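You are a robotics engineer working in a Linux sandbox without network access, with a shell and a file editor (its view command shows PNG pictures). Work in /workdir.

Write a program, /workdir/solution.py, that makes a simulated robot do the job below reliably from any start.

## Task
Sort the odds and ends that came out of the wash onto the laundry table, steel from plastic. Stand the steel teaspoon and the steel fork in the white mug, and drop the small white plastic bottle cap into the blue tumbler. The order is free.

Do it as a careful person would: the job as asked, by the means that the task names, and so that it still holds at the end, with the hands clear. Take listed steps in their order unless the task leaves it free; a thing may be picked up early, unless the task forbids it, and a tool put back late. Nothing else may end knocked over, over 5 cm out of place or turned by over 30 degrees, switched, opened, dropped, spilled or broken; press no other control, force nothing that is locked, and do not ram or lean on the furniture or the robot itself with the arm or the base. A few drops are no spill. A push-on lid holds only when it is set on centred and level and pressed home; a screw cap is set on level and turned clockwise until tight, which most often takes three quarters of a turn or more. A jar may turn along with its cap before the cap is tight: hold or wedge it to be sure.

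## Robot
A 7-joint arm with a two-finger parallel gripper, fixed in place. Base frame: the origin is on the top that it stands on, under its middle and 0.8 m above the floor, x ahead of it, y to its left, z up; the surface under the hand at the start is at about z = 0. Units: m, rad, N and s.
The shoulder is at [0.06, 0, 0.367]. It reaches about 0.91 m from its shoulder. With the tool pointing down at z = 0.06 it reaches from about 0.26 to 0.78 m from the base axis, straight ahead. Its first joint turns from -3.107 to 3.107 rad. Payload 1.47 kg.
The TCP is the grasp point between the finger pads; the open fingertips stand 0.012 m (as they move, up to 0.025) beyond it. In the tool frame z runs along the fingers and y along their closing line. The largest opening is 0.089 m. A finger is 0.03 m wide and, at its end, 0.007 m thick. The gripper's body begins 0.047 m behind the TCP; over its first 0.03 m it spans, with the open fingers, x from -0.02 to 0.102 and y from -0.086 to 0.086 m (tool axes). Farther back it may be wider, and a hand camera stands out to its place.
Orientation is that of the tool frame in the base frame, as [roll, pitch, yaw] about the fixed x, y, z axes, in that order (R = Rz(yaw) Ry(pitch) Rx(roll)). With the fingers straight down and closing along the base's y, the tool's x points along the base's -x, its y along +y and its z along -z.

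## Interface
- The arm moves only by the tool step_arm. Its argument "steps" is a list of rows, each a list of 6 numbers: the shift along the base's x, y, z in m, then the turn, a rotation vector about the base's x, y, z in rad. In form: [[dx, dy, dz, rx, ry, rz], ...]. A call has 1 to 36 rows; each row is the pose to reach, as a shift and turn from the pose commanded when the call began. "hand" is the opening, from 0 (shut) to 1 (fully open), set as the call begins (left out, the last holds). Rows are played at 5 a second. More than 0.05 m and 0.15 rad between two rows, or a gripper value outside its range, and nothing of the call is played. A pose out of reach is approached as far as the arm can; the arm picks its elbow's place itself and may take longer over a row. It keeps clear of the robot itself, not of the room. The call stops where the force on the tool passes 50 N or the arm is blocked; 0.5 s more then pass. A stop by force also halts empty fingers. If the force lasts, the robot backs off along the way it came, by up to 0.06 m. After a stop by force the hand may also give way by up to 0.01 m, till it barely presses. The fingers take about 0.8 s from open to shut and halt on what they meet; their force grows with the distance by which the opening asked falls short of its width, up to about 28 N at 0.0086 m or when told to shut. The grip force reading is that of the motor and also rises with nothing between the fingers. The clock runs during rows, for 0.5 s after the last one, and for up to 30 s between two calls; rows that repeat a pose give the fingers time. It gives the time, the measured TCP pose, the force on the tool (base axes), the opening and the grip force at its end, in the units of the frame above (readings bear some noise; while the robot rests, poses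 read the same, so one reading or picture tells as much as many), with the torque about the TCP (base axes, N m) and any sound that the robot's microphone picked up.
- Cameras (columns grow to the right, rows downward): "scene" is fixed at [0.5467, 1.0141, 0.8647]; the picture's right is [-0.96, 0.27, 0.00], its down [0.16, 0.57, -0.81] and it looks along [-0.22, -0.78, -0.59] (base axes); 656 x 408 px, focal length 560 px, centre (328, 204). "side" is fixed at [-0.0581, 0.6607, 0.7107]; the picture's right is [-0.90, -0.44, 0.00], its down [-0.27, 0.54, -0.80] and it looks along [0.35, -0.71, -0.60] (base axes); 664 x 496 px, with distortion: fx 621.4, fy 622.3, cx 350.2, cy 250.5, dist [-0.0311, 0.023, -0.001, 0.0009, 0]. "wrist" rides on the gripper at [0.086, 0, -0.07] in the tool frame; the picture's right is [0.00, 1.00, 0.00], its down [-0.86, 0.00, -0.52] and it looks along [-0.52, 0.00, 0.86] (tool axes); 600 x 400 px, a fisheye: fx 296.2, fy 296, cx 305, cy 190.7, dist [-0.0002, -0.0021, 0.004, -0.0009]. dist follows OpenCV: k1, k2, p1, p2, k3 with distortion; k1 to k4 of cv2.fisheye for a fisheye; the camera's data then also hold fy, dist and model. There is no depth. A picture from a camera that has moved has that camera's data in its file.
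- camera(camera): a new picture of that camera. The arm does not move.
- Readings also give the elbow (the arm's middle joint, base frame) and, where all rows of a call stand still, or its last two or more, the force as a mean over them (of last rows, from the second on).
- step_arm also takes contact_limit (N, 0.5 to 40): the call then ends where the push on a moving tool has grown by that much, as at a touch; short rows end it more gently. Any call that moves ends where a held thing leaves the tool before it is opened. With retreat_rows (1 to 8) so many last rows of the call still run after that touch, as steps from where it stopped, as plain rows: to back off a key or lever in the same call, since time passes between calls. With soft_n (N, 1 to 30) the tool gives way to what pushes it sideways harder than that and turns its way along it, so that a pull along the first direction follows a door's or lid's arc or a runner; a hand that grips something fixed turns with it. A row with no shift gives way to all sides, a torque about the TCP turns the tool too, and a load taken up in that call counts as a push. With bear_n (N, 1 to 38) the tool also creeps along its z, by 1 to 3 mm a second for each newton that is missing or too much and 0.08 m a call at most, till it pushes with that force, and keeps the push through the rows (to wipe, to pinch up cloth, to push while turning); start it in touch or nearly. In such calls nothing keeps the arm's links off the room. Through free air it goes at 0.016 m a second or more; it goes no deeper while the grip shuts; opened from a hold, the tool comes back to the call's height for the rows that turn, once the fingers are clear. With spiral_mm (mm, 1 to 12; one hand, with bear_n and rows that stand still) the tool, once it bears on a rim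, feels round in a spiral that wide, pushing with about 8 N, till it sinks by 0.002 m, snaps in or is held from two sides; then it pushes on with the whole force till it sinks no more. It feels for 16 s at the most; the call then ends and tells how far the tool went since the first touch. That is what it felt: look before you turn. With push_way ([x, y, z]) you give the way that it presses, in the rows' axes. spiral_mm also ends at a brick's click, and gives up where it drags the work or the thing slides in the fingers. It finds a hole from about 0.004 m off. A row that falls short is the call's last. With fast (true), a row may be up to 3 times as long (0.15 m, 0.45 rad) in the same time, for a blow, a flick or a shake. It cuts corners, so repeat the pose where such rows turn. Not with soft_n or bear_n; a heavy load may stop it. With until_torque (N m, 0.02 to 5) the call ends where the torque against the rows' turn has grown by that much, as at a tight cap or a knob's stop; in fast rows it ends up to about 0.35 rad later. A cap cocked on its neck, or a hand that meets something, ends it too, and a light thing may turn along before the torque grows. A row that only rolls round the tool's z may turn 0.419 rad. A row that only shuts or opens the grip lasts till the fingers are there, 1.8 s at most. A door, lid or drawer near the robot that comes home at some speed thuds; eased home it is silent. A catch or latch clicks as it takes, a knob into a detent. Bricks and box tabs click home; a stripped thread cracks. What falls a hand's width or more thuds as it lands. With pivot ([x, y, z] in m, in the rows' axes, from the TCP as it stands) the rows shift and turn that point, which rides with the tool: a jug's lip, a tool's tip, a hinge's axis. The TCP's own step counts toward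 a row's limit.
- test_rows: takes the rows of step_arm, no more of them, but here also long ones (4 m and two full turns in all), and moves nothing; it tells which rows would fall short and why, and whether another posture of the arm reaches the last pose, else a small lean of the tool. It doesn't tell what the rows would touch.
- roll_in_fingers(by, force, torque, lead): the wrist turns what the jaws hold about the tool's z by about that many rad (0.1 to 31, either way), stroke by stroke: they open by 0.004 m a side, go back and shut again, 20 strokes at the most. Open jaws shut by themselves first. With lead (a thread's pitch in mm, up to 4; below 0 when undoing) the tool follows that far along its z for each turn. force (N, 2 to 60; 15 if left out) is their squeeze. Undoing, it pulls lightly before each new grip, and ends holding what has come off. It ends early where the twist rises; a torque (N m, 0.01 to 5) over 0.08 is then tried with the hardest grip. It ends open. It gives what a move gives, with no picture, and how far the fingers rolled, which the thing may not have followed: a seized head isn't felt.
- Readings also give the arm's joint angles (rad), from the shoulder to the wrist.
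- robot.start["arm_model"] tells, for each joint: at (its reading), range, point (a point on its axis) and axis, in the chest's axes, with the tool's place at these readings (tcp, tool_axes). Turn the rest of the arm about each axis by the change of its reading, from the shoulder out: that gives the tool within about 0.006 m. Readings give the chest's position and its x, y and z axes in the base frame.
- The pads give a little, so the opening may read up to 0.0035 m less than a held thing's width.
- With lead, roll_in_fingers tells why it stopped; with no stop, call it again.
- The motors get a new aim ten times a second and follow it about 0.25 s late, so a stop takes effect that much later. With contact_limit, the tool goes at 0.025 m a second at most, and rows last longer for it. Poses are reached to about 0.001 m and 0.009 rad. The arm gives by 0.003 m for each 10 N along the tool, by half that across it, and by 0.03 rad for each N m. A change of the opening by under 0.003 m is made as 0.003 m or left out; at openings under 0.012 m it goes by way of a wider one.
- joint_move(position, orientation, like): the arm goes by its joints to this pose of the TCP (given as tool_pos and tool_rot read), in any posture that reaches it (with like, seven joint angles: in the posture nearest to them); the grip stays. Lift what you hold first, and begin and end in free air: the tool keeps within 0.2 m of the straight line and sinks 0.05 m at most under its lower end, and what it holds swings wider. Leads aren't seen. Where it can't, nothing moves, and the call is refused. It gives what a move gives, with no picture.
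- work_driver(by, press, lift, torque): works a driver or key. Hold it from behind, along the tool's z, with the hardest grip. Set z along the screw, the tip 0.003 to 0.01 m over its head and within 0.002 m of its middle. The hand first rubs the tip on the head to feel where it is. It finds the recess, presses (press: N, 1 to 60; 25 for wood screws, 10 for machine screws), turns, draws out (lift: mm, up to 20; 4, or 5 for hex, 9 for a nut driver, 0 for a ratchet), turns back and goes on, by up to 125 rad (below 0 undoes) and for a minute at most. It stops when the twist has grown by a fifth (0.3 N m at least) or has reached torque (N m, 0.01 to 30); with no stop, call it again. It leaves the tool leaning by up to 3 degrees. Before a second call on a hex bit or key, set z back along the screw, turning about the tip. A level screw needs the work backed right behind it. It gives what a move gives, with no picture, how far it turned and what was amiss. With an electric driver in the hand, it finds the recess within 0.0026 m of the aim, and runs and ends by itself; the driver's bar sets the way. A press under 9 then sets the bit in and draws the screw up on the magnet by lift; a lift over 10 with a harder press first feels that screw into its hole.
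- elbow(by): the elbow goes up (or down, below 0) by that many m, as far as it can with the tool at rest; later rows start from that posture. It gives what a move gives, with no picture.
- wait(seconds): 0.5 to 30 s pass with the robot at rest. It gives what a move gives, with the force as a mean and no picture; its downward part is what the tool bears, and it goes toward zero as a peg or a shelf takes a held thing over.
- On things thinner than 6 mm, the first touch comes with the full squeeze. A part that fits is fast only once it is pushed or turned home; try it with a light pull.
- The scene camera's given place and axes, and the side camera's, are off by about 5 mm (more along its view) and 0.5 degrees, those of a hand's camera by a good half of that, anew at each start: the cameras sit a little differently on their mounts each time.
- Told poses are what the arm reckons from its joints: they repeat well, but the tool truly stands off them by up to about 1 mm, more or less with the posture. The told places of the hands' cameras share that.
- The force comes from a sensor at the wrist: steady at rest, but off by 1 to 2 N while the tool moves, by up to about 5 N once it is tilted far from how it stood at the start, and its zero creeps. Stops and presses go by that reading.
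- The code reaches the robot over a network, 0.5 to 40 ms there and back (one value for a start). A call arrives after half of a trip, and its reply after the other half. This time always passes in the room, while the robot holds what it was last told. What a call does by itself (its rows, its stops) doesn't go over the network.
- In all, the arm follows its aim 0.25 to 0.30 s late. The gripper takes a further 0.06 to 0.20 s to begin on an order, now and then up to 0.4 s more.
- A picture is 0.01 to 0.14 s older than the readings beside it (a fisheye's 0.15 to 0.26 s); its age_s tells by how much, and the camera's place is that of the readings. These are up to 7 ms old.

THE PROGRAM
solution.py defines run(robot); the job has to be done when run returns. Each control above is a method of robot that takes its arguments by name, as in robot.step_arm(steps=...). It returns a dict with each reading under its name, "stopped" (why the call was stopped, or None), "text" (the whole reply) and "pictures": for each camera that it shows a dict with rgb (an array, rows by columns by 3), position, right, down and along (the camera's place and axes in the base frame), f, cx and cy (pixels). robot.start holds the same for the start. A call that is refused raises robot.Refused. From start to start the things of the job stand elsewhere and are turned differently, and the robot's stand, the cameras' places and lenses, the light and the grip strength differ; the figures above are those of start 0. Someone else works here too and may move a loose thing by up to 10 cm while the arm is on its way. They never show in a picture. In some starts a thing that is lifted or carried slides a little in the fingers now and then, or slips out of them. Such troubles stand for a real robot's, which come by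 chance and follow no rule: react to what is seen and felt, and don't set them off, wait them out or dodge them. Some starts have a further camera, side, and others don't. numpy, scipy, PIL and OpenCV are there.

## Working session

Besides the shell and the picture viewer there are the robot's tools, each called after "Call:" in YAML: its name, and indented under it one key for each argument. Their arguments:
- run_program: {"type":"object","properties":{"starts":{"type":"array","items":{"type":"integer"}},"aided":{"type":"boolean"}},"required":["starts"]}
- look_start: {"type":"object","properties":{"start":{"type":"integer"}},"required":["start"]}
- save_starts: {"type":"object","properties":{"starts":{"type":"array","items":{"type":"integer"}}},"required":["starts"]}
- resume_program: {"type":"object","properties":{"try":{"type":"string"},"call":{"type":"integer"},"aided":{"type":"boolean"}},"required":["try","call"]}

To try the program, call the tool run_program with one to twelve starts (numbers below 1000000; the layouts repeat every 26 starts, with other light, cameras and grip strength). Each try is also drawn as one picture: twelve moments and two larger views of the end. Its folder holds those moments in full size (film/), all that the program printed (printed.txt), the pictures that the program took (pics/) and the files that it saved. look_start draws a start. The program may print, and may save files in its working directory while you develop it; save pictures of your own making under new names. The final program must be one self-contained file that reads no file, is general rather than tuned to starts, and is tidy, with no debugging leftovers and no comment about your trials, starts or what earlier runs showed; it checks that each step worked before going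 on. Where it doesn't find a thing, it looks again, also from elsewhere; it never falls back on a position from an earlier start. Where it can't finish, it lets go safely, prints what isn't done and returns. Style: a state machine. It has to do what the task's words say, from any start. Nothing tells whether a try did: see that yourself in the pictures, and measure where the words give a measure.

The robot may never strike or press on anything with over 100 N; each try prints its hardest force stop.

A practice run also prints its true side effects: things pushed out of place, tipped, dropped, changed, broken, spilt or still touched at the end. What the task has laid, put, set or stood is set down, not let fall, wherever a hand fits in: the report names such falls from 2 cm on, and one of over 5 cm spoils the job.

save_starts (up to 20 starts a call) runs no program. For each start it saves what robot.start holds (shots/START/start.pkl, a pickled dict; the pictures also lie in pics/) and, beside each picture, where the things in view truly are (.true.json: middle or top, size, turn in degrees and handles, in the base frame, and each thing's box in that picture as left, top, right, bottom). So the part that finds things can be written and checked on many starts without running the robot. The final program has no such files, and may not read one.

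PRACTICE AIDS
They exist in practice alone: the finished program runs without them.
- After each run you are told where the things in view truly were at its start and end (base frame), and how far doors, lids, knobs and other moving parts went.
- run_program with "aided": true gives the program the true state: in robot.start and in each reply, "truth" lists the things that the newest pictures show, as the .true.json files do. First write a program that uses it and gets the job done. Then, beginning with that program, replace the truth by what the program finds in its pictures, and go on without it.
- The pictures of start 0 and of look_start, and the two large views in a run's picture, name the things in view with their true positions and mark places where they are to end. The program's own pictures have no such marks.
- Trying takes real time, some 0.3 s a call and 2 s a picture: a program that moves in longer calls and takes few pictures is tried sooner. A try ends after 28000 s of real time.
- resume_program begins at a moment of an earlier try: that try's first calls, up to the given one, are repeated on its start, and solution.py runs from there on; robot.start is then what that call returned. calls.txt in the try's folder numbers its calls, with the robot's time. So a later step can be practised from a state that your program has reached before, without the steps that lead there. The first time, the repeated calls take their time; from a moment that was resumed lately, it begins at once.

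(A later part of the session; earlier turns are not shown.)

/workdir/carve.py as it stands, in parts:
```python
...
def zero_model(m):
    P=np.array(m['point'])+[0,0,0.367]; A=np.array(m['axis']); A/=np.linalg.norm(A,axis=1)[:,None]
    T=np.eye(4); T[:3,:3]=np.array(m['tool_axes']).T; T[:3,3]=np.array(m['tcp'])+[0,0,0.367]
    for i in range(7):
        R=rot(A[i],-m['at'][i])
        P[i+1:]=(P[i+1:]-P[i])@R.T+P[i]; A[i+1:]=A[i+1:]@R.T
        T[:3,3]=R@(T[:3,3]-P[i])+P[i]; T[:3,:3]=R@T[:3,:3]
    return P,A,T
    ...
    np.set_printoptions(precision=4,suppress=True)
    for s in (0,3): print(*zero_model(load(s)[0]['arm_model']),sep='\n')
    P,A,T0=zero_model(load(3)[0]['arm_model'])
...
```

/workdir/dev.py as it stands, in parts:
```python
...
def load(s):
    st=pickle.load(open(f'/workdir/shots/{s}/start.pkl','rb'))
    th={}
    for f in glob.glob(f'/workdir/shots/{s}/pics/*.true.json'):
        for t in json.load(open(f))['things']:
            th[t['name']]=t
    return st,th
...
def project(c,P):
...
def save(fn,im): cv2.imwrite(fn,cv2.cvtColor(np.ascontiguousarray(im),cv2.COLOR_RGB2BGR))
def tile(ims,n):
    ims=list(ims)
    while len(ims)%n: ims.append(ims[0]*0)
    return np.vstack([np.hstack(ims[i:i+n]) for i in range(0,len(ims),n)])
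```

View /tmp/a.png

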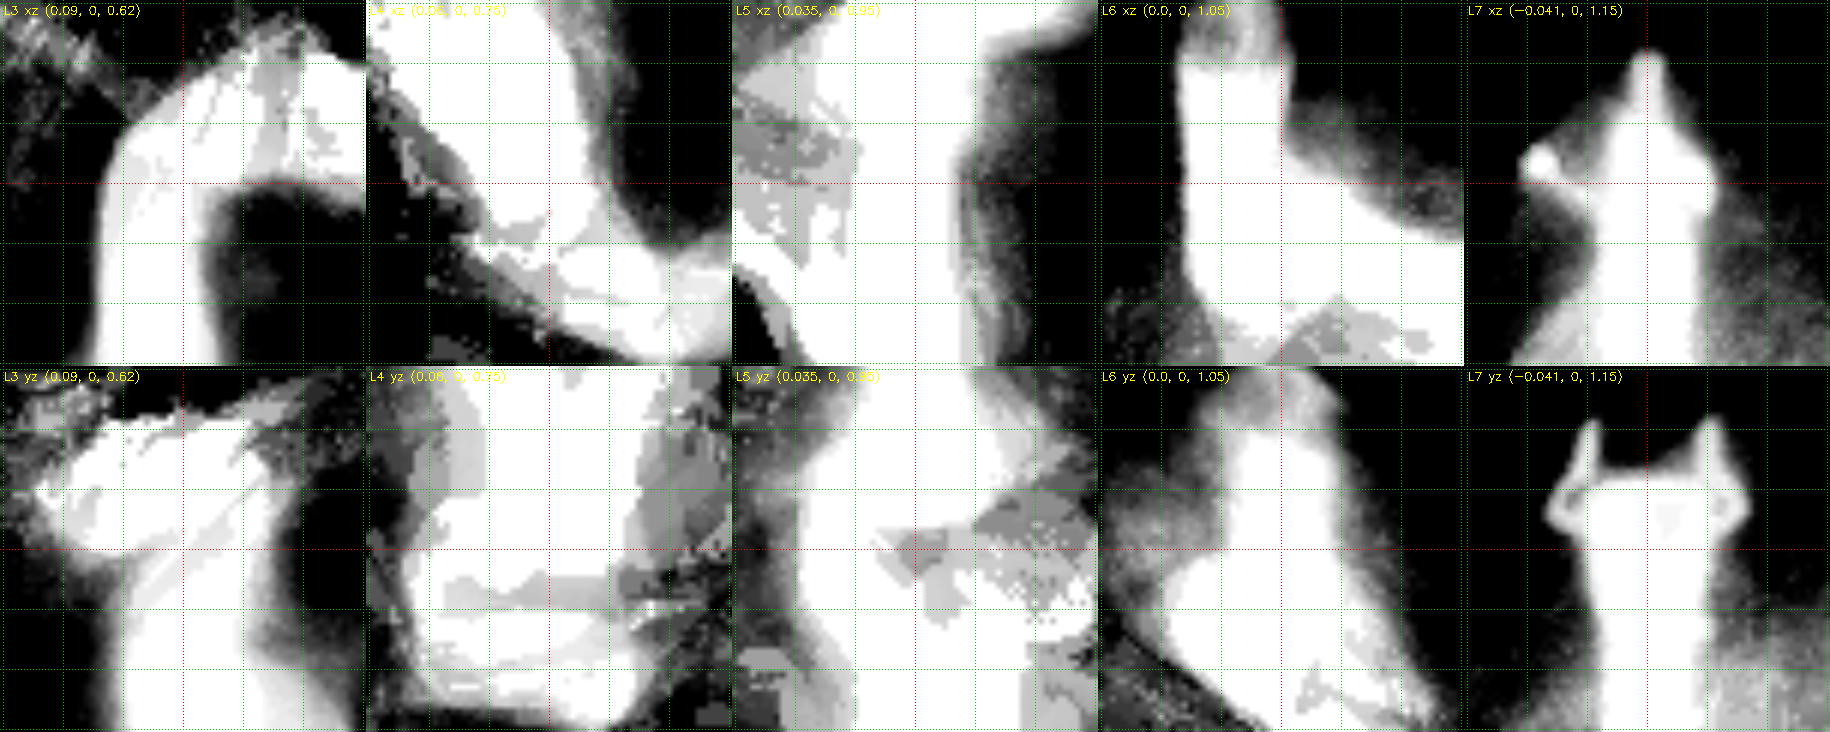

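```bash
cd /workdir; mkdir -p src; cat > src/a_arm.py <<'E'
# ---------------------------------------------------------------- the arm

UP = np.array([0.0, 0.0, 1.0])


def unit(v):
    v = np.asarray(v, float)
    return v / np.linalg.norm(v, axis=-1, keepdims=True)


def heading(angle):
    """Level unit vector(s) at this angle from the base's x."""
    return np.stack([np.cos(angle), np.sin(angle), np.zeros_like(angle)], -1)


def turn(axis, angle):
    return Rotation.from_rotvec(np.asarray(axis, float) * angle).as_matrix()


def pose(position, axes):
    T = np.eye(4)
    T[:3, :3], T[:3, 3] = axes, position
    return T


def shifted(T, by):
    return pose(T[:3, 3] + by, T[:3, :3])


def apply(T, points):
    return points @ np.swapaxes(T[..., :3, :3], -1, -2) + (T[:3, 3] if T.ndim == 2 else T[..., None, :3, 3])


def tool_axes(z, y):
    return np.column_stack([np.cross(y, z), y, z])


# Balls that cover the links, as (link, x, y, z, radius) with all joints at zero; x, y, z from the shoulder.
LINK_BALLS = np.array([
    (1, 0, 0.075, 0, 0.055), (1, 0, 0.075, 0.05, 0.055), (1, 0, 0.06, 0.105, 0.055),
    (1, 0, 0, 0.11, 0.055), (1, 0, 0, 0.17, 0.052),
    (2, 0.005, 0, 0.23, 0.052), (2, 0.052, 0.005, 0.293, 0.055),
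    (3, 0.052, -0.065, 0.293, 0.052), (3, 0.02, -0.06, 0.345, 0.048), (3, -0.015, -0.04, 0.39, 0.048),
    (3, -0.025, 0, 0.42, 0.046), (3, -0.025, 0, 0.465, 0.044),
    (4, -0.025, -0.005, 0.51, 0.044), (4, -0.025, -0.04, 0.55, 0.042), (4, -0.025, -0.06, 0.595, 0.042),
    (4, -0.025, -0.06, 0.636, 0.044),
    (5, -0.025, 0.005, 0.636, 0.048), (5, -0.063, 0, 0.645, 0.048), (5, -0.101, 0, 0.64, 0.048),
    (5, -0.101, 0, 0.68, 0.044), (5, -0.101, 0, 0.72, 0.044)])

# Balls that cover the gripper's body, its camera and the block across from that, in the tool's frame.
BODY_BALLS = np.array(
    [(0, y, z, r) for y in (-0.018, 0.018) for z, r in ((-0.125, 0.038), (-0.098, 0.037))]
    + [(0, y, -0.074, 0.027) for y in (-0.032, 0, 0.032)]
    + [(-0.037, y, z, 0.022) for y in (-0.01, 0.01) for z in (-0.09, -0.115)]
    + [(0.088, y, -0.08, 0.021) for y in (-0.008, 0.008)] + [(0.055, 0, -0.105, 0.016)])

MAX_OPENING = 0.089


def finger_reach(opening):
    """How far the fingertips stand beyond the TCP; they swing back as the jaws open."""
    return np.interp(opening, [0, 0.02, 0.03, 0.045, 0.06, 0.075, 0.089],
                     [0.025, 0.0245, 0.024, 0.0225, 0.020, 0.0168, 0.012])


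def hand_balls(opening):
    """Balls that cover the whole gripper at this opening, in the tool's frame."""
    half, tip = opening / 2, finger_reach(opening)
    rows = []
    for side in (-1, 1):
        rows += [(x, side * (half + 0.0035), tip - 0.0035, 0.0035) for x in (-0.0115, 0, 0.0115)]
        rows += [(x, side * (half + 0.005), tip - back, 0.005) for x in (-0.01, 0.01) for back in (0.013, 0.023)]
        rows += [(x, side * (half + 0.007), tip - back, 0.008) for x in (-0.008, 0.008) for back in (0.035, 0.048)]
        rows += [(0, side * (half + 0.012), tip - 0.06, 0.016), (0, side * (half + 0.026), tip - 0.08, 0.017)]
    return np.vstack([rows, BODY_BALLS])


class Arm:
    """Forward and inverse kinematics for many postures at once."""

    def __init__(self, start):
        model, chest = start["arm_model"], np.array(start["chest position"])
        points, axes = np.array(model["point"]) + chest, unit(model["axis"])
        tool = pose(np.array(model["tcp"]) + chest,
                    Rotation.from_matrix(np.array(model["tool_axes"]).T).as_matrix())
        for i, angle in enumerate(model["at"]):
            R = turn(axes[i], -angle)
            back = pose(points[i] - R @ points[i], R)
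            points[i + 1:], axes[i + 1:], tool = apply(back, points[i + 1:]), axes[i + 1:] @ R.T, back @ tool
        self.points, self.axes, self.tool, self.shoulder = points, axes, tool, points[0]
        self.low, self.high = (np.array(model["range"]) + [JOINT_MARGIN, -JOINT_MARGIN]).T
        self.cross = np.array([np.cross(np.eye(3), a) for a in axes])

    def frames(self, q):
        """The motion of each link from the zero posture: (postures, 7, 4, 4)."""
        q = np.atleast_2d(q)[..., None, None]
        R = np.eye(3) + np.sin(q) * self.cross + (1 - np.cos(q)) * (self.cross @ self.cross)
        F = np.zeros((len(q), 7, 4, 4))
        F[..., :3, :3], F[..., 3, 3] = R, 1
        F[..., :3, 3] = self.points - np.einsum("nkij,kj->nki", R, self.points)
        for i in range(1, 7):
            F[:, i] = F[:, i - 1] @ F[:, i]
        return F

    def tool_pose(self, q):
        return self.frames(q)[:, 6] @ self.tool

    def link_balls(self, F):
        links = F[:, LINK_BALLS[:, 0].astype(int)]
        return np.einsum("nkij,kj->nki", links[..., :3, :3], LINK_BALLS[:, 1:4] + self.shoulder) + links[..., :3, 3]

    def solve(self, goals, q, steps=40):
        """Joint angles for the tool poses goals, by least change from q. Returns them and which ones fit."""
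        q = np.clip(np.array(q, float), self.low, self.high)
        for step in range(steps + 1):
            F = self.frames(q)
            T = F[:, 6] @ self.tool
            spin = Rotation.from_matrix(goals[:, :3, :3] @ np.swapaxes(T[:, :3, :3], 1, 2)).as_rotvec()
            error = np.hstack([goals[:, :3, 3] - T[:, :3, 3], 0.2 * spin])
            size = np.linalg.norm(error, axis=1)
            if step == steps or size.max() < 1e-5:
                return q, size < 3e-4
            axes = np.einsum("nkij,kj->nki", F[..., :3, :3], self.axes)
            points = np.einsum("nkij,kj->nki", F[..., :3, :3], self.points) + F[..., :3, 3]
            J = np.concatenate([np.cross(axes, T[:, None, :3, 3] - points), 0.2 * axes], 2)
            damping = (1e-6 + 0.05 * size ** 2)[:, None, None] * np.eye(6)
            change = (J @ np.linalg.solve(np.swapaxes(J, 1, 2) @ J + damping, error[..., None]))[..., 0]
            change *= np.minimum(1, 0.4 / (np.abs(change).max(1, keepdims=True) + 1e-9))
            q = np.clip(q + change, self.low, self.high)
E
cat > ov.py <<'E'
from dev import *
from scipy.spatial.transform import Rotation
JOINT_MARGIN=0.1
exec(open('src/a_arm.py').read())
def overlay(st,c,q,opening,box=None):
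    arm=Arm(st); F=arm.frames(q); L=arm.link_balls(F)[0]; hb=hand_balls(opening); H=apply(F[0,6]@arm.tool,hb[:,:3])
    im=cv2.resize(c['rgb'],None,fx=2,fy=2,interpolation=cv2.INTER_CUBIC); m=np.zeros(im.shape[:2],np.uint8)
    for p,r in zip(np.vstack([L,H]),np.r_[LINK_BALLS[:,4],hb[:,3]]):
        d=unit(p-c['position']); a=unit(np.cross(d,UP)); b=np.cross(d,a); t=np.linspace(0,6.28,30)[:,None]
        cv2.fillPoly(m,[(project(c,p+r*(a*np.cos(t)+b*np.sin(t)))*2).astype(np.int32)],1)
    cv2.drawContours(im,cv2.findContours(m,cv2.RETR_LIST,1)[0],-1,(255,0,0),2)
    return im
if __name__=='__main__':
    ims=[]
    for s,n in((4,'scene'),(25,'scene'),(2,'scene'),(3,'scene'),(21,'scene'),(12,'side')):
        st,_=load(s); ims.append(cv2.resize(overlay(st,st['pictures'][n],st['arm_model']['at'],0.089),(656,420),interpolation=cv2.INTER_AREA))
    save('/tmp/a.png',tile(ims,3))
E
python3 ov.py
```

```text
(no output)
```

View /tmp/a.png

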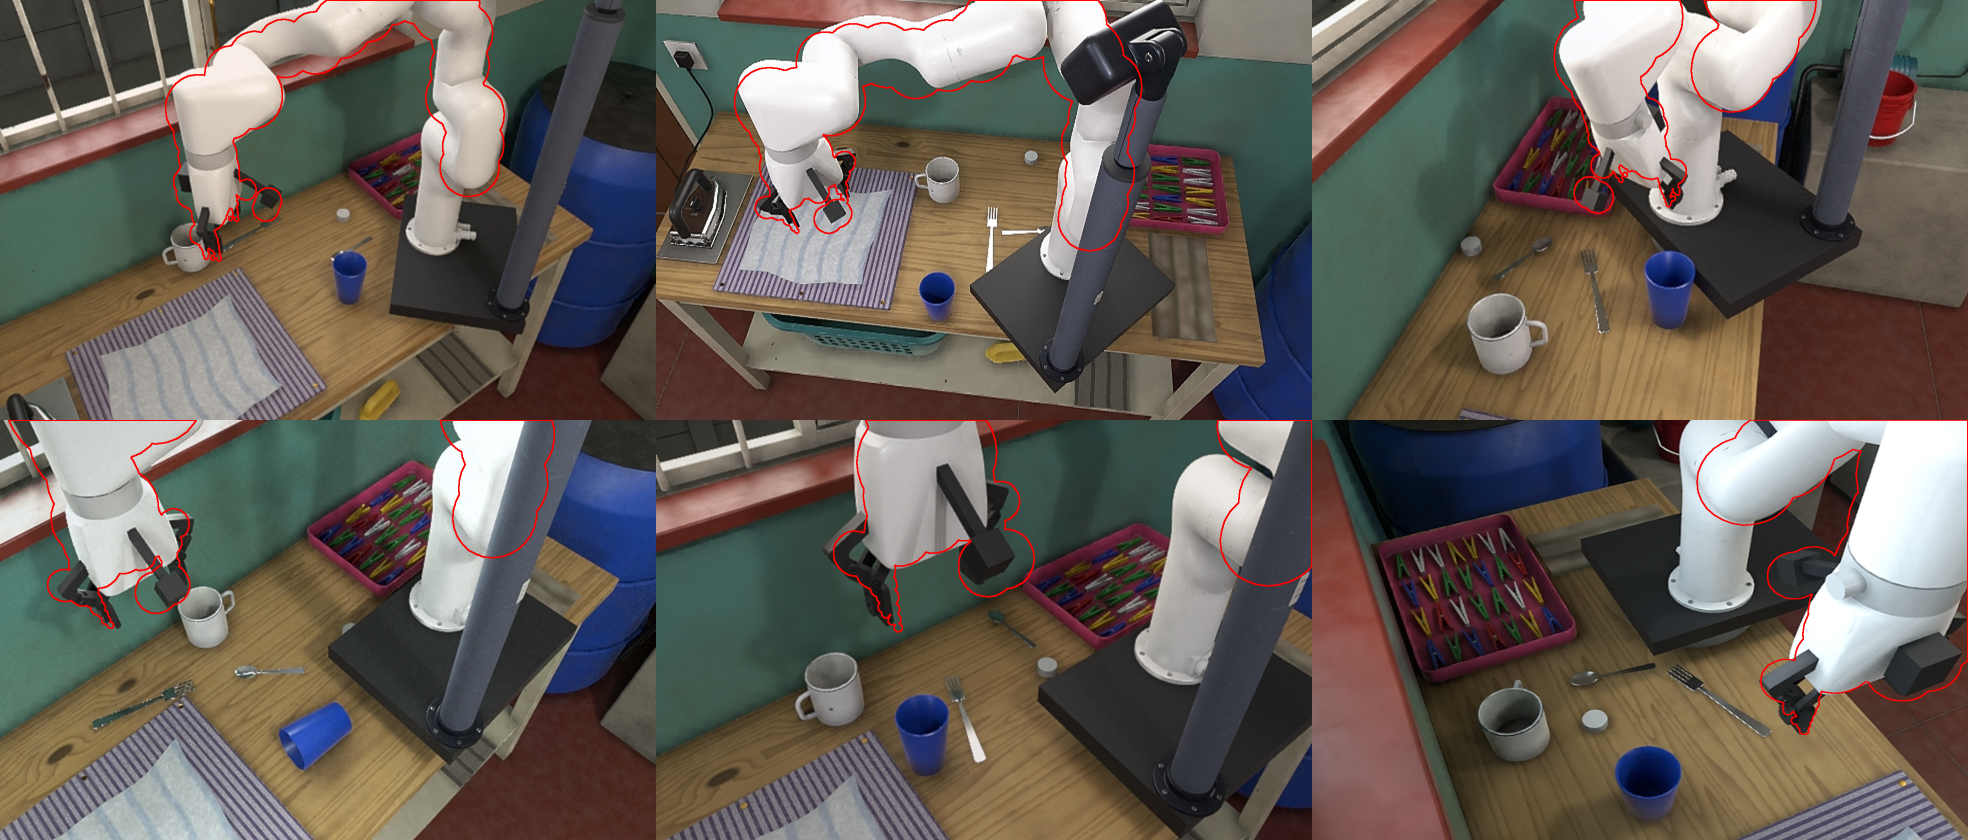

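```bash
cd /workdir
python3 - <<'E'
s=open('/workdir/src/a_arm.py').read()
s=s.replace("+ [(0.055, 0, -0.105, 0.016)])","+ [(0.055, 0, -0.105, 0.016)]\n    + [(0, y, -0.15, 0.013) for y in (-0.04, 0.04)])")
open('/workdir/src/a_arm.py','w').write(s)
E
cat > src/b_room.py <<'E'
# ---------------------------------------------------------------- the room, and ways through it

def box_gap(P, low, high):
    """Signed distance of points from an axis-parallel box."""
    d = np.maximum(np.asarray(low) - P, P - np.asarray(high))
    return np.linalg.norm(np.maximum(d, 0), axis=-1) + np.minimum(d.max(-1), 0)


def post_gap(P, xy, radius, top, bore=None):
    """Signed distance of points from an upright cylinder on the table, or with a bore from a tube."""
    r = np.hypot(P[..., 0] - xy[0], P[..., 1] - xy[1])
    out, over = r - radius if bore is None else np.maximum(r - radius, bore - r), P[..., 2] - top
    return np.hypot(np.maximum(out, 0), np.maximum(over, 0)) + np.minimum(np.maximum(out, over), 0)


def rod_gap(P, a, b, radius):
    along = np.clip((P - a) @ (b - a) / ((b - a) @ (b - a)), 0, 1)
    return np.linalg.norm(P - a - along[..., None] * (b - a), axis=-1) - radius


def stand_gap(P):
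    """Distance from the robot's own stand: plate, foot, column and camera pole."""
    return np.minimum.reduce([
        box_gap(P, *PLATE), post_gap(P, (0, 0), 0.1, 0.1), post_gap(P, (0.06, 0), 0.064, 0.115),
        post_gap(P, (0.06, 0), 0.052, 0.42), post_gap(P, (-0.1, 0.17), 0.035, 0.9),
        np.linalg.norm(P - (-0.06, 0.17, 0.74), axis=-1) - 0.1])


class Room:
    """What is known of the table and of the things on it. Table axes: u along the wall, v toward it."""

    def __init__(self, wall_angle, wall_distance):
        self.set_wall(wall_angle, wall_distance)
        self.tray = None
        self.things = {}
        self.standing = set()

    def set_wall(self, angle, distance):
        self.angle, self.wall = angle, distance
        self.axes = np.array([heading(angle + np.pi / 2), heading(angle), UP])

    def to_base(self, u, v, z=0.0):
        return np.stack(np.broadcast_arrays(u, v, z), -1) @ self.axes

    def on_table(self, P, margin=0.0):
        """Whether points lie over the open table top, by this margin."""
        Q = P @ self.axes.T
        ok = ((Q[..., 1] < self.wall - margin) & (Q[..., 1] > self.wall - TABLE_DEPTH + margin)
              & (Q[..., 0] > TABLE_SPAN[0]) & (Q[..., 0] < TABLE_SPAN[1]))
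        if self.tray is not None:
            ok &= box_gap(Q * (1, 1, 0), *self.tray) > margin
        return ok

    def furniture_gap(self, P):
        Q = P @ self.axes.T
        gaps = [self.wall - Q[..., 1], box_gap(Q, (-2, self.wall - 0.025, 0.325), (2, 2, 0.36)),
                box_gap(Q, (TABLE_SPAN[1], -0.3, -1), (2, 2, 0.2))]
        if self.tray is not None:
            gaps.append(box_gap(Q, *self.tray))
        return np.minimum.reduce(gaps)

    def things_gap(self, P, skip=()):
        """Distance from the loose things. One that is to be entered is named in skip with "in " before it."""
        gap = np.full(P.shape[:-1], 1.0)
        for name, thing in self.things.items():
            if name not in skip:
                gap = np.minimum(gap, thing.gap(P, hollow="in " + name in skip))
        if self.standing and "mug" in self.things and "in mug" not in skip:
            radius, top = (0.1, 0.16) if "fork" in self.standing else (0.06, 0.12)
            gap = np.minimum(gap, post_gap(P, self.things["mug"].at, radius, top))
        return gap


class Planner:
    """Finds postures and joint paths that keep clear of the room and of the robot itself."""

    def __init__(self, arm, room):
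        self.arm, self.room, self.random = arm, room, np.random.default_rng(0)

    def hand_gap(self, T, opening, load=None, skip=(), floor=None):
        """Room to spare round the hand at the tool poses T. load: the balls of what it holds."""
        balls = hand_balls(opening)
        P, radius, body = apply(T, balls[:, :3]), balls[:, 3], balls[:, 3] > 0.01
        gap = np.minimum.reduce([
            self.room.furniture_gap(P) - np.where(body, 0.010, 0.005), stand_gap(P) - STAND_MARGIN,
            self.room.things_gap(P, skip) - np.where(body, 0.008, 0.003),
            P[..., 2] - (np.where(body, 0.006, -0.03) if floor is None else floor)])
        gap = (gap - radius).min(-1)
        if load is not None:
            P = apply(T, load[:, :3])
            room = np.minimum.reduce([self.room.furniture_gap(P), stand_gap(P), self.room.things_gap(P, skip)])
            if floor is not None:
                room = np.minimum(room - 0.012, P[..., 2] - floor)
            gap = np.minimum(gap, (room - load[:, 3]).min(-1))
        return gap

    def link_gap(self, F, opening):
        """Room to spare round the arm's links, and between them and the hand."""
        P, radius, link = self.arm.link_balls(F), LINK_BALLS[:, 4], LINK_BALLS[:, 0]
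        room = np.minimum.reduce([self.room.furniture_gap(P), self.room.things_gap(P), P[..., 2]])
        room -= np.where(link >= 5, 0.015, 0.035)
        room[:, link >= 2] = np.minimum(room[:, link >= 2], stand_gap(P[:, link >= 2]) - STAND_MARGIN)
        hand = hand_balls(opening)
        hand = hand[hand[:, 3] > 0.0075]
        far = np.concatenate([P[:, link >= 4], apply(F[:, 6] @ self.arm.tool, hand[:, :3])], 1)
        far_radius = np.r_[radius[link >= 4], hand[:, 3]]
        near = link <= 2
        between = np.linalg.norm(far[:, :, None] - P[:, None, near], axis=-1) - far_radius[:, None] - radius[near]
        wrist = (link == 3) | (link == 4)
        folded = (np.linalg.norm(far[:, -len(hand):, None] - P[:, None, wrist], axis=-1)
                  - hand[:, 3, None] - radius[wrist])
        return np.minimum.reduce([(room - radius).min(1), between.min((1, 2)) - 0.005, folded.min((1, 2)) - 0.005])

    def gap(self, q, opening, load=None, skip=(), floor=None):
        F = self.arm.frames(q)
        return np.minimum(self.link_gap(F, opening),
                          self.hand_gap(F[:, 6] @ self.arm.tool, opening, load, skip, floor))

    def seeds(self, goals):
        """A random posture with the elbow up, turned toward each goal."""
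        n, wrist = len(goals), goals[:, :3, 3] - 0.25 * goals[:, :3, 2] - self.arm.shoulder
        spread = self.random.uniform(-1, 1, (n, 7))
        q = np.array([0, 0.2, 0, 2.3, 0, 0.7, 0]) + spread * (0.7, 0.6, 0.9, 0.5, 2.8, 1.0, 0)
        q[:, 4] *= self.random.choice([0.3, 1.0], n)
        q[:, 0] += np.arctan2(wrist[:, 1], wrist[:, 0]) - 0.7 * q[:, 2]
        R = np.swapaxes(self.arm.tool_pose(q)[:, :3, :3], 1, 2) @ goals[:, :3, :3]
        q[:, 6] = np.arctan2(R[:, 1, 0] - R[:, 0, 1], R[:, 0, 0] + R[:, 1, 1])
        return q

    def options(self, lines, costs, near, opening, load=None, skip=(), tries=20, most=60):
        """Ways to run one of these lines, each a row of tool poses from free air to the work; cheapest first.

        Gives (cost, index of the line, postures along it)."""
        lines = np.asarray(lines)
        spare = self.hand_gap(lines, opening, load, skip).min(1)
        costs = np.asarray(costs, float) + 60 * np.maximum(0, 0.012 - spare)
        index = np.repeat([i for i in np.argsort(costs) if spare[i] > 0][:most], tries).astype(int)
        if not len(index):
            return []
        seeds = self.seeds(lines[index, -1])
        seeds[::tries] = near
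        q, ok = self.arm.solve(lines[index, -1], seeds)
        path, spare = q[:, None], np.full(len(q), 1.0)
        for step in range(lines.shape[1] - 2, -2, -1):
            if ok.any():
                spare[ok] = np.minimum(spare[ok], self.link_gap(self.arm.frames(path[ok, 0]), opening))
            ok &= spare > 0
            index, path, spare = index[ok], path[ok], spare[ok]
            if not len(index):
                return []
            if step >= 0:
                q, ok = self.arm.solve(lines[index, step], path[:, 0], 8)
                ok &= np.abs(q - path[:, 0]).max(1) < 0.45
                path = np.concatenate([q[:, None], path], 1)
        slack = np.minimum(path - self.arm.low, self.arm.high - path).min((1, 2))
        cost = (costs[index] + 25 * np.maximum(0, 0.03 - spare) + 2 * np.maximum(0, 0.25 - slack)
                + 0.12 * np.linalg.norm(path[:, 0] - near, axis=1) + 0.4 * np.abs(path[:, 0] - path[:, -1]).max(1)
                + 0.15 * np.abs(path[:, -1, 2]) + 0.08 * np.abs(path[:, -1, 4]))
        return [(cost[i], index[i], path[i]) for i in np.argsort(cost)]

    def route(self, a, b, opening, load=None, nodes=150):
        """Postures that lead from a to b, over the loose things, or None."""
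        def spare(q):
            gap = self.gap(q, opening, load, floor=TRAVEL_HEIGHT)
            if load is not None:
                middle = apply(self.arm.tool_pose(q), load[:, :3]).mean(1)
                Q = middle @ self.room.axes.T
                gap = np.minimum.reduce([gap, 0.36 - Q[:, 2], Q[:, 1] - self.room.wall + TABLE_DEPTH - 0.04])
            return gap

        def free(i, j):
            f = np.linspace(0, 1, int(np.abs(q[i] - q[j]).max() / 0.04) + 2)
            return (spare(q[i] + f[:, None] * (q[j] - q[i])) >= need[i] + f * (need[j] - need[i]) - 0.002).all()

        mix = self.random.uniform(0, 1, (nodes * 6, 1))
        q = a + mix * (b - a) + self.random.normal(0, 1, (nodes * 6, 7)) * self.random.uniform(0.05, 0.6, mix.shape)
        q = np.clip(q, self.arm.low, self.arm.high)
        q = np.vstack([a, b, q[spare(q) > 0.005][:nodes]])
        need = np.minimum(spare(q), 0)
        length = np.linalg.norm((q[:, None] - q) * (1.5, 1.5, 1.2, 1.2, 0.8, 0.8, 0.5), axis=-1) + 0.3
        checked = set()
        for _ in range(500):
            distance, before = dijkstra(length, indices=1, return_predecessors=True)
            if not np.isfinite(distance[0]):
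                return None
            chain = [0]
            while chain[-1] != 1:
                chain.append(before[chain[-1]])
            for i, j in zip(chain, chain[1:]):
                if (i, j) not in checked and not free(i, j):
                    length[i, j] = length[j, i] = 0
                    break
                checked.add((i, j))
            else:
                return q[chain[1:]]
        return None
E
cat > src/0_head.py <<'E'
"""Stand the teaspoon and the fork in the white mug, and drop the bottle cap into the blue tumbler."""

from dataclasses import dataclass, replace

import cv2
import numpy as np
from scipy.sparse.csgraph import dijkstra
from scipy.spatial.transform import Rotation

PLATE = ((-0.14, -0.125, 0.072), (0.14, 0.218, 0.1))    # the plate that the arm stands on
STAND_MARGIN = 0.008
JOINT_MARGIN = 0.1
TABLE_DEPTH = 0.55
TABLE_SPAN = (-0.3, 0.85)
TRAVEL_HEIGHT = 0.115                                   # hand and load stay above this between places
E
cat > probe.py <<'E'
class Stub:
    def __init__(s,at,r,h): s.at,s.r,s.h=np.array(at),r,h
    def gap(s,P,hollow=False): return post_gap(P,s.at,s.r,s.h)
def getT(r): return pose(r['tool_pos'],Rotation.from_euler('xyz',r['tool_rot']).as_matrix())
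def run(robot):
    np.set_printoptions(precision=3,suppress=True,linewidth=200)
    arm=Arm(robot.start); room=Room(np.radians(-45),0.448); pl=Planner(arm,room)
    room.things={'mug':Stub((0.582,0.085),0.07,0.085),'t':Stub((0.295,0.268),0.04,0.105)}
    S={'r':robot.start}
    q=lambda: np.array(S['r']['joint angles'])
    def jm(qq):
        T=arm.tool_pose(qq)[0]; t0=S['r']['time']
        S['r']=robot.joint_move(position=T[:3,3].tolist(),orientation=Rotation.from_matrix(T[:3,:3]).as_euler('xyz').tolist(),like=qq.tolist())
        print('jm',qq,q()-qq,getT(S['r'])[:3,3]-T[:3,3],S['r']['stopped'],S['r']['time']-t0)
    def line(T,step=0.02,**kw):
        A=getT(S['r']); d=T[:3,3]-A[:3,3]; w=Rotation.from_matrix(T[:3,:3]@A[:3,:3].T).as_rotvec()
        n=int(max(np.linalg.norm(d)/step,np.linalg.norm(w)/0.1))+1
        S['r']=robot.step_arm(steps=[(np.r_[d,w]*(i+1)/n).tolist() for i in range(n)],**kw); return S['r']
    def go(lines,op):
        o=pl.options(lines,np.zeros(len(lines)),q(),op)[0]
        for w in pl.route(q(),o[2][0],op): jm(w)
        return o
    line(shifted(getT(S['r']),-0.06*room.axes[1]))
    R=tool_axes(-UP,heading(np.pi/2+1.5))
    G=pose((0.42,0.08,0.03),R)
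    o=go([[shifted(G,UP*h) for h in (0.12,0.08,0.04,0)]],0.089)
    line(G); print('pred',o[2][-1],'got',q())
    for hand in (1.0,0.7,0.5,0.35,0.25,0.12,0.0):
        line(G,hand=hand); line(G)
        r=line(shifted(G,-UP*0.025),0.002,contact_limit=2.0)
        print(hand,r['time'],r['tool_pos'],r['contact_force'],r['grip_width'],str(r['stopped'])[:50],q())
        line(G)
    line(shifted(G,UP*0.12),hand=0.3)
    # look at the fork and the spoon from close by
    for c,yaw in (((0.26,0.148),-70),((0.202,0.006),31)):
        a=heading(np.radians(yaw))
        for side,t in ((1,0),(-1,0),(1,0.6)):
            z=-UP*np.cos(t)+a*np.sin(t); R=tool_axes(z,side*np.cross(UP,a)*-1)
            G=pose(np.r_[c,0.15]-a*0.04,R)
            try: o=go([[G]],0.03); robot.camera(camera='wrist')
            except IndexError: print('no pose',c,side,t)
    # how near the plate will it go
    for yaw in (0,np.pi/2,np.pi-0.01):
      for t in (0,0.4):
        R=turn((0,1,0),t)@tool_axes(-UP,heading(yaw+np.pi/2)); G=pose((0.3,-0.06,0.03),R)
        try: o=go([[shifted(G,UP*h) for h in (0.12,0.08,0.04,0)]],0.03)
        except IndexError: print('no pose',yaw,t); continue
        line(G)
        r=robot.test_rows(steps=[[-0.005*(i+1),0,0,0,0,0] for i in range(36)])
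        qq=q(); out=[]
        for i in range(36):
            Gi=shifted(G,(-0.005*(i+1),0,0)); qs,ok=arm.solve(Gi[None],qq[None],10); qq=qs[0]
            out.append((i+1,bool(ok[0]),round(float(pl.hand_gap(Gi[None],0.027)[0]),4),round(float(pl.link_gap(arm.frames(qq),0.027)[0]),4)))
        print(yaw,t,r['text'][:230]); print([x for x in out if min(x[2:])<0.005 or not x[1]][:5])
        line(shifted(G,UP*0.12))
E
cat src/0_head.py src/a_arm.py src/b_room.py probe.py > solution.py
```

```text
(no output)
```

Call:
run_program:
  starts: [0]
  aided: true

```text
start 0: the program crashed; ended at 1 s after 1 calls; force stops 0; side effects: none; picture: runs/007_start0/film.png
truly, at the start (base frame, m): teaspoon middle [0.202, 0.006, 0.002], turned 31.0 degrees; fork middle [0.26, 0.148, 0.002], turned -70.0 degrees; bottle cap middle [0.38, -0.122, 0.008], turned 15.0 degrees; plastic tumbler middle [0.295, 0.268, 0.053], turned 46.0 degrees; laundry window casement middle [0.483, -0.294, 0.692], turned to 0.0 degrees (shut 0.0, open 70.0); peg jaw middle [0.251, -0.245, 0.009], turned to -0.0 degrees (shut 0.0, open 18.0); clothes peg middle [0.244, -0.239, 0.009], turned 49.0 degrees; clothes peg middle [0.229, -0.223, 0.009], turned -131.0 degrees; peg jaw middle [0.222, -0.217, 0.009], turned to -0.0 degrees (shut 0.0, open 18.0); clothes peg middle [0.266, -0.26, 0.009], turned 42.0 degrees; peg jaw middle [0.272, -0.267, 0.009], turned to -0.0 degrees (shut 0.0, open 18.0); peg jaw middle [0.207, -0.201, 0.009], turned to -0.0 degrees (shut 0.0, open 18.0); clothes peg middle [0.2, -0.195, 0.009], turned 48.0 degrees; peg jaw middle [0.288, -0.283, 0.009], turned to -0.0 degrees (shut 0.0, open 18.0); clothes peg middle [0.295, -0.289, 0.009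], turned -132.0 degrees; peg jaw middle [0.185, -0.179, 0.009], turned to -0.0 degrees (shut 0.0, open 18.0)
truly, at the end (base frame, m): teaspoon middle [0.202, 0.006, 0.002], turned 31.0 degrees; fork middle [0.26, 0.148, 0.002], turned -70.0 degrees; bottle cap middle [0.38, -0.122, 0.008], turned 15.0 degrees; plastic tumbler middle [0.295, 0.268, 0.053], turned 46.0 degrees; laundry window casement middle [0.483, -0.294, 0.692], turned to 0.0 degrees (shut 0.0, open 70.0); peg jaw middle [0.207, -0.201, 0.009], turned to -0.0 degrees (shut 0.0, open 18.0); clothes peg middle [0.2, -0.195, 0.009], turned 48.0 degrees; peg jaw middle [0.185, -0.179, 0.009], turned to -0.0 degrees (shut 0.0, open 18.0); clothes peg middle [0.178, -0.173, 0.009], turned 48.0 degrees; peg jaw middle [0.222, -0.217, 0.009], turned to -0.0 degrees (shut 0.0, open 18.0); clothes peg middle [0.229, -0.223, 0.009], turned -131.0 degrees; clothes peg middle [0.163, -0.157, 0.009], turned -132.0 degrees; peg jaw middle [0.157, -0.151, 0.009], turned to -0.0 degrees (shut 0.0, open 18.0); clothes peg middle [0.244, -0.239, 0.009], turned 49.0 degrees; peg jaw middle [0.251, -0.245, 0.009], turned to -0.0 degrees (shut 0.0, open 18.0); clothes peg middle [0.266, -0.26, 0.009], turned 42.0 degrees
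truly, parts that move: laundry window casement turns from 0 (shut) to 70 (open) degrees: 0 at the start, 0 to 0 on the way, 0 at the end; peg jaw turns from 0 (shut) to 18 (open) degrees: -0 at the start, -0 to -0 on the way, -0 at the end; peg jaw turns from 0 (shut) to 18 (open) degrees: -0 at the start, -0 to -0 on the way, -0 at the end; peg jaw turns from 0 (shut) to 18 (open) degrees: -0 at the start, -0 to -0 on the way, -0 at the end; peg jaw turns from 0 (shut) to 18 (open) degrees: -0 at the start, -0 to -0 on the way, -0 at the end; peg jaw turns from 0 (shut) to 18 (open) degrees: -0 at the start, -0 to -0 on the way, -0 at the end; peg jaw turns from 0 (shut) to 18 (open) degrees: -0 at the start, -0 to -0 on the way, -0 at the end; peg jaw turns from 0 (shut) to 18 (open) degrees: -0 at the start, -0 to -0 on the way, -0 at the end
Traceback (most recent call last):
  File "solution.py", line 367, in run
    o=go([[shifted(G,UP*h) for h in (0.12,0.08,0.04,0)]],0.089)
  File "solution.py", line 362, in go
    for w in pl.route(q(),o[2][0],op): jm(w)
             ~~~~~~~~^^^^^^^^^^^^^^^^
TypeError: 'NoneType' object is not iterable
```

```bash
cd /workdir; cat > t1.py <<'E'
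from dev import load
import time
exec(open('solution.py').read())
np.set_printoptions(precision=3,suppress=True,linewidth=200)
st,_=load(0)
arm=Arm(st); room=Room(np.radians(-45),0.448); pl=Planner(arm,room)
q0=np.array(st['joint angles'])
print(pl.link_gap(arm.frames(q0),0.089),pl.hand_gap(arm.tool_pose(q0),0.089,floor=0.115))
R=tool_axes(-UP,heading(np.pi/2+1.5)); G=pose((0.42,0.08,0.03),R)
t=time.time(); o=pl.options([[shifted(G,UP*h) for h in (0.12,0.08,0.04,0)]],[0],q0,0.089); print(time.time()-t,len(o))
for x in o[:5]: print(x[0],x[2][0],x[2][-1])
b=o[0][2][0]
f=np.linspace(0,1,12)[:,None]; Q=q0+f*(b-q0)
print(pl.link_gap(arm.frames(Q),0.089),pl.hand_gap(arm.tool_pose(Q),0.089,floor=0.115))
t=time.time();print(pl.route(q0,b,0.089),time.time()-t)
E
python3 t1.py
```

```text
[-0.005] [0.034]
0.015773773193359375 18
0.46619896711320963 [ 0.038  0.023  0.18   2.613 -0.009  0.506  1.867] [ 0.145  0.454  0.042  2.568 -0.153  0.122  1.977]
0.46656954836346937 [ 0.091  0.023  0.127  2.613 -0.006  0.506  1.865] [ 0.167  0.453  0.029  2.569 -0.108  0.12   1.943]
0.4682883673415921 [ 0.209  0.023  0.01   2.613 -0.001  0.506  1.861] [ 0.215  0.452  0.002  2.57  -0.009  0.119  1.867]
0.48617302197942736 [ 0.297  0.023 -0.078  2.613  0.004  0.506  1.858] [ 0.251  0.452 -0.018  2.57   0.066  0.119  1.811]
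0.48854369506068296 [-0.374  0.027  0.589  2.613 -0.031  0.506  1.884] [-0.041  0.468  0.161  2.547 -0.503  0.15   2.243]
[-0.005 -0.026 -0.033 -0.025 -0.023 -0.017 -0.003  0.015  0.034  0.053  0.063  0.063] [ 0.034  0.027  0.019  0.012  0.008  0.006 -0.006 -0.004  0.013  0.048  0.055  0.023]
None 1.098388910293579
```

```bash
cd /workdir; python3 - <<'E'
s=open('src/b_room.py').read()
i=s.index("    def route(")
s=s[:i]+'''    def route(self, a, b, opening, load=None, rounds=60):
        """Postures that lead from a to b, over the loose things, or None. Two trees grow toward each other."""
        def spare(q):
            gap = self.gap(q, opening, load, floor=TRAVEL_HEIGHT)
            if load is not None:
                Q = apply(self.arm.tool_pose(q), load[:, :3]).mean(1) @ self.room.axes.T
                gap = np.minimum.reduce([gap, 0.32 - Q[:, 2], Q[:, 1] - self.room.wall + TABLE_DEPTH - 0.05])
            return gap

        ends = np.array([a, b])
        tight = spare(ends)

        def advance(start, goal):
            """The share of each straight joint path that is free."""
            count = (np.abs(goal - start).max(1) / 0.04).astype(int) + 1
            which = np.repeat(np.arange(len(count)), count)
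            share = np.concatenate([np.arange(1, n + 1) / n for n in count])
            q = start[which] + share[:, None] * (goal - start)[which]
            need = np.minimum(0, (tight + 0.03 * np.linalg.norm(q[:, None] - ends, axis=-1)).min(1)) - 0.002
            blocked = spare(q) < need
            free = np.ones(len(count))
            np.minimum.at(free, which[blocked], share[blocked] - 1 / count[which[blocked]])
            return free

        def nearest(tree, q):
            return np.linalg.norm((q[:, None] - [branch[-1] for branch in tree]) * JOINT_WEIGHT, axis=-1).argmin(1)

        def shorten(path):
            """The cheapest chain of free straight pieces through points of the path."""
            q = np.vstack([np.linspace(p, n, 3, endpoint=False) for p, n in zip(path, path[1:])] + [path[-1]])
            i, j = np.triu_indices(len(q), 1)
            length = np.zeros((len(q), len(q)))
            length[i, j] = ((np.linalg.norm((q[i] - q[j]) * JOINT_WEIGHT, axis=1) + 0.3)
                            * ((j == i + 1) | (advance(q[i], q[j]) == 1)))
            before, chain = dijkstra(length, indices=0, return_predecessors=True)[1], [len(q) - 1]
            while before[chain[0]] > 0:
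                chain.insert(0, before[chain[0]])
            return q[chain]

        if advance(ends[:1], ends[1:])[0] == 1:
            return ends[1:]
        trees = [[[a]], [[b]]]
        for attempt in range(rounds):
            own, other = trees[attempt % 2], trees[1 - attempt % 2]
            aim = a + self.random.uniform(0, 1, (16, 1)) * (b - a)
            aim += self.random.normal(0, 0.3 + 0.02 * attempt, (16, 7))
            roots = [own[i] for i in nearest(own, aim)]
            start = np.array([root[-1] for root in roots])
            aim = np.clip(start + unit(aim - start) * 0.8, self.arm.low, self.arm.high)
            new = [root + [p + 0.8 * share * (n - p)]
                   for root, p, n, share in zip(roots, start, aim, advance(start, aim)) if share > 0.15]
            if not new:
                continue
            own += new
            tips = np.array([branch[-1] for branch in new])
            partners = [other[i] for i in nearest(other, tips)]
            shares = advance(tips, np.array([branch[-1] for branch in partners]))
            paths = [np.array(mine + theirs[::-1]) for mine, theirs, share in zip(new, partners, shares) if share == 1]
            if paths:
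                path = min(paths, key=lambda p: np.linalg.norm(np.diff(p, axis=0) * JOINT_WEIGHT, axis=1).sum())
                return shorten(path[::-1] if attempt % 2 else path)
        return None
'''
open('src/b_room.py','w').write(s)
s=open('src/0_head.py').read()
s=s.replace("TABLE_DEPTH","JOINT_WEIGHT = np.array([1.5, 1.5, 1.2, 1.2, 0.8, 0.8, 0.5])\nTABLE_DEPTH")
open('src/0_head.py','w').write(s)
E
cat src/0_head.py src/a_arm.py src/b_room.py probe.py > solution.py; python3 t1.py | tail -4
cat > t2.py <<'E'
exec(open('solution.py').read())
from dev import load
class Mock:
    def __init__(s):
        s.start=load(0)[0]; s.arm=Arm(s.start); s.q=np.array(s.start['joint angles'])
    def r(s):
        T=s.arm.tool_pose(s.q)[0]
        return {'tool_pos':T[:3,3],'tool_rot':Rotation.from_matrix(T[:3,:3]).as_euler('xyz'),'joint angles':s.q,'stopped':None,'time':0,'contact_force':0,'grip_width':0,'text':''}
    def joint_move(s,position,orientation,like): s.q=np.array(like); return s.r()
    def step_arm(s,steps,**k):
        T=s.arm.tool_pose(s.q)[0]
        for w in steps: s.q=s.arm.solve(pose(T[:3,3]+w[:3],Rotation.from_rotvec(w[3:]).as_matrix()@T[:3,:3])[None],s.q[None])[0][0]
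        return s.r()
    def camera(s,**k): return {}
    def test_rows(s,**k): return s.r()
run(Mock())
E
python3 t2.py | grep -v '^jm' | cut -c1-200 | tail -16
```

```text
[-0.005 -0.026 -0.033 -0.025 -0.023 -0.017 -0.003  0.015  0.034  0.053  0.063  0.063] [ 0.034  0.027  0.019  0.012  0.008  0.006 -0.006 -0.004  0.013  0.048  0.055  0.023]
[[-1.478 -0.832  1.017  2.407  0.433  1.344  2.134]
 [-1.286 -0.423  1.385  2.128  0.619  1.491  2.204]
 [ 0.038  0.023  0.18   2.613 -0.009  0.506  1.867]] 0.5951447486877441
0.25 0 [0.42  0.08  0.005] 0 0 None [ 0.171  0.549  0.016  2.539 -0.156  0.055  1.982]
0.12 0 [0.42  0.08  0.005] 0 0 None [ 0.17   0.549  0.016  2.538 -0.157  0.055  1.983]
0.0 0 [0.42  0.08  0.005] 0 0 None [ 0.17   0.549  0.016  2.538 -0.158  0.055  1.984]
no pose (0.202, 0.006) 1 0
no pose (0.202, 0.006) -1 0
no pose (0.202, 0.006) 1 0.6
0 0 
[(8, False, 0.0045, 0.0293), (9, False, -0.0002, 0.0292), (10, False, -0.0048, 0.0292), (11, False, -0.0093, 0.0292), (12, False, -0.0134, 0.0293)]
no pose 0 0.4
1.5707963267948966 0 
[(9, False, 0.0358, 0.0121), (10, False, 0.0358, 0.0122), (11, False, 0.0358, 0.0121), (12, False, 0.0331, 0.0118), (13, False, 0.0281, 0.0112)]
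1.5707963267948966 0.4 
[(24, True, 0.0004, 0.0459), (25, True, -0.0046, 0.0411), (26, True, -0.0096, 0.0363), (27, False, -0.0146, 0.0332), (28, False, -0.0196, 0.0333)]
no pose 3.1315926535897933 0
3.1315926535897933 0.4 
[(27, False, 0.0076, 0.0328), (28, False, 0.0044, 0.0329), (29, False, 0.0016, 0.0329), (30, False, -0.0006, 0.033), (31, False, -0.0033, 0.0331)]
```

Call:
run_program:
  starts: [0]
  aided: true

```text
start 0: the program ran to its end; ended at 81 s after 58 calls; force stops 0; side effects: none; picture: runs/008_start0/film.png
truly, at the start (base frame, m): teaspoon middle [0.202, 0.006, 0.002], turned 31.0 degrees; fork middle [0.26, 0.148, 0.002], turned -70.0 degrees; bottle cap middle [0.38, -0.122, 0.008], turned 15.0 degrees; plastic tumbler middle [0.295, 0.268, 0.053], turned 46.0 degrees; laundry window casement middle [0.483, -0.294, 0.692], turned to 0.0 degrees (shut 0.0, open 70.0); peg jaw middle [0.251, -0.245, 0.009], turned to -0.0 degrees (shut 0.0, open 18.0); clothes peg middle [0.244, -0.239, 0.009], turned 49.0 degrees; clothes peg middle [0.229, -0.223, 0.009], turned -131.0 degrees; peg jaw middle [0.222, -0.217, 0.009], turned to -0.0 degrees (shut 0.0, open 18.0); clothes peg middle [0.266, -0.26, 0.009], turned 42.0 degrees; peg jaw middle [0.272, -0.267, 0.009], turned to -0.0 degrees (shut 0.0, open 18.0); peg jaw middle [0.207, -0.201, 0.009], turned to -0.0 degrees (shut 0.0, open 18.0); clothes peg middle [0.2, -0.195, 0.009], turned 48.0 degrees; peg jaw middle [0.288, -0.283, 0.009], turned to -0.0 degrees (shut 0.0, open 18.0); clothes peg middle [0.295, -0.289, 0.009], turned -132.0 degrees; peg jaw middle [0.185, -0.179, 0.009], turned to -0.0 degrees (shut 0.0, open 18.0)
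truly, at the end (base frame, m): teaspoon middle [0.202, 0.006, 0.002], turned 31.0 degrees; fork middle [0.26, 0.148, 0.002], turned -70.0 degrees; bottle cap middle [0.38, -0.122, 0.008], turned 15.0 degrees; plastic tumbler middle [0.295, 0.268, 0.053], turned 46.0 degrees; peg jaw middle [0.185, -0.179, 0.009], turned to -0.0 degrees (shut 0.0, open 18.0); clothes peg middle [0.178, -0.173, 0.009], turned 48.0 degrees; clothes peg middle [0.163, -0.157, 0.009], turned -132.0 degrees; clothes peg middle [0.2, -0.195, 0.009], turned 48.0 degrees; peg jaw middle [0.207, -0.201, 0.009], turned to -0.0 degrees (shut 0.0, open 18.0); peg jaw middle [0.157, -0.151, 0.009], turned to -0.0 degrees (shut 0.0, open 18.0); peg jaw middle [0.222, -0.217, 0.009], turned to -0.0 degrees (shut 0.0, open 18.0); clothes peg middle [0.229, -0.223, 0.009], turned -131.0 degrees; clothes peg middle [0.244, -0.239, 0.009], turned 49.0 degrees; peg jaw middle [0.251, -0.245, 0.009], turned to -0.0 degrees (shut 0.0, open 18.0); clothes peg middle [0.266, -0.26, 0.009], turned 42.0 degrees; peg jaw middle [0.272, -0.267, 0.009], turned to -0.0 degrees (shut 0.0, open 18.0)
truly, parts that move: laundry window casement turns from 0 (shut) to 70 (open) degrees: 0 at the start, 0 to 0 on the way, 0 at the end; peg jaw turns from 0 (shut) to 18 (open) degrees: -0 at the start, -0 to -0 on the way, -0 at the end; peg jaw turns from 0 (shut) to 18 (open) degrees: -0 at the start, -0 to -0 on the way, -0 at the end; peg jaw turns from 0 (shut) to 18 (open) degrees: -0 at the start, -0 to -0 on the way, -0 at the end; peg jaw turns from 0 (shut) to 18 (open) degrees: -0 at the start, -0 to -0 on the way, -0 at the end; peg jaw turns from 0 (shut) to 18 (open) degrees: -0 at the start, -0 to -0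 on the way, -0 at the end; peg jaw turns from 0 (shut) to 18 (open) degrees: -0 at the start, -0 to -0 on the way, -0 at the end; peg jaw turns from 0 (shut) to 18 (open) degrees: -0 at the start, -0 to -0 on the way, -0 at the end
025  0.002 -0.015 -0.     0.012] [-0. -0.  0.] None 4.200000000000003
jm [ 1.027 -0.106 -0.05   2.744 -0.409  0.876  1.637] [-0.116 -0.002  0.123  0.     0.015 -0.002 -0.007] [-0.     0.001  0.001] None 4.0
jm [ 1.146  0.009 -0.048  2.647 -0.518  0.988  2.72 ] [-0.226 -0.002  0.228  0.001 -0.002  0.002 -0.003] [-0.  0.  0.] None 2.0
no pose (0.202, 0.006) 1 0
no pose (0.202, 0.006) -1 0
no pose (0.202, 0.006) 1 0.6
jm [-0.162 -0.394 -0.108  3.023 -0.085  0.511  2.953] [-0.021 -0.     0.024  0.002  0.022 -0.001 -0.019] [-0.    -0.001  0.   ] None 2.1000000000000014
0 0 would fall short: row 13, 14, 15, 16, 17, 18, 19, 20, 21, 22, 23, 24, 25, 26, 27, 28, 29, 30, 31, 32, 33, 34, 35, 36 (row 13: the arm would meet the robot's body; short by 0.004 m and 0.0 rad; no clear posture reaches the last pos
[(8, False, 0.0045, 0.0293), (9, False, -0.0002, 0.0292), (10, False, -0.0048, 0.0292), (11, False, -0.0093, 0.0292), (12, False, -0.0134, 0.0293)]
no pose 0 0.4
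jm [ 0.005 -0.405 -0.326  3.018 -0.256  0.524  1.497] [ 0.     0.002  0.    -0.    -0.002  0.001 -0.001] [-0.001 -0.    -0.   ] None 2.5
1.5707963267948966 0 would fall short: row 20, 21, 22, 23, 24, 25, 26, 27, 28, 29, 30, 31, 32, 33, 34, 35, 36 (row 20: the arm would meet the robot's body; short by 0.003 m and 0.0 rad; no clear posture reaches the last pose from here)
[(9, False, 0.0358, 0.0113), (10, False, 0.0358, 0.0115), (11, False, 0.0358, 0.0114), (12, False, 0.0331, 0.011), (13, False, 0.0281, 0.0104)]
jm [-0.004 -0.072 -0.187  2.683 -0.108  0.927  1.466] [ 0.016 -0.003 -0.015  0.003 -0.002 -0.002  0.   ] [-0.  0. -0.] None 1.1999999999999886
1.5707963267948966 0.4 would fall short: row 25, 26, 27, 28, 29, 30, 31, 32, 33, 34, 35, 36 (row 25: the arm would meet the robot's body; short by 0.006 m and 0.0 rad; no clear posture reaches the last pose from here)
[(24, True, 0.0004, 0.0458), (25, True, -0.0046, 0.041), (26, True, -0.0096, 0.0362), (27, False, -0.0146, 0.0333), (28, False, -0.0196, 0.0334)]
no pose 3.1315926535897933 0
jm [-0.085 -0.072 -0.105  2.683 -0.1    0.926 -0.101] [ 0.155  0.002 -0.159 -0.006 -0.012  0.006  0.005] [ 0.001 -0.     0.   ] None 2.5
3.1315926535897933 0.4 would fall short: row 31, 32, 33, 34, 35, 36 (row 31: the arm would meet the robot's body; short by 0.004 m and 0.0 rad; no clear posture reaches the last pose from here)
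[(27, False, 0.0076, 0.0335), (28, False, 0.0044, 0.0336), (29, False, 0.0016, 0.0337), (30, False, -0.0006, 0.0339), (31, False, -0.0033, 0.0342)]
```

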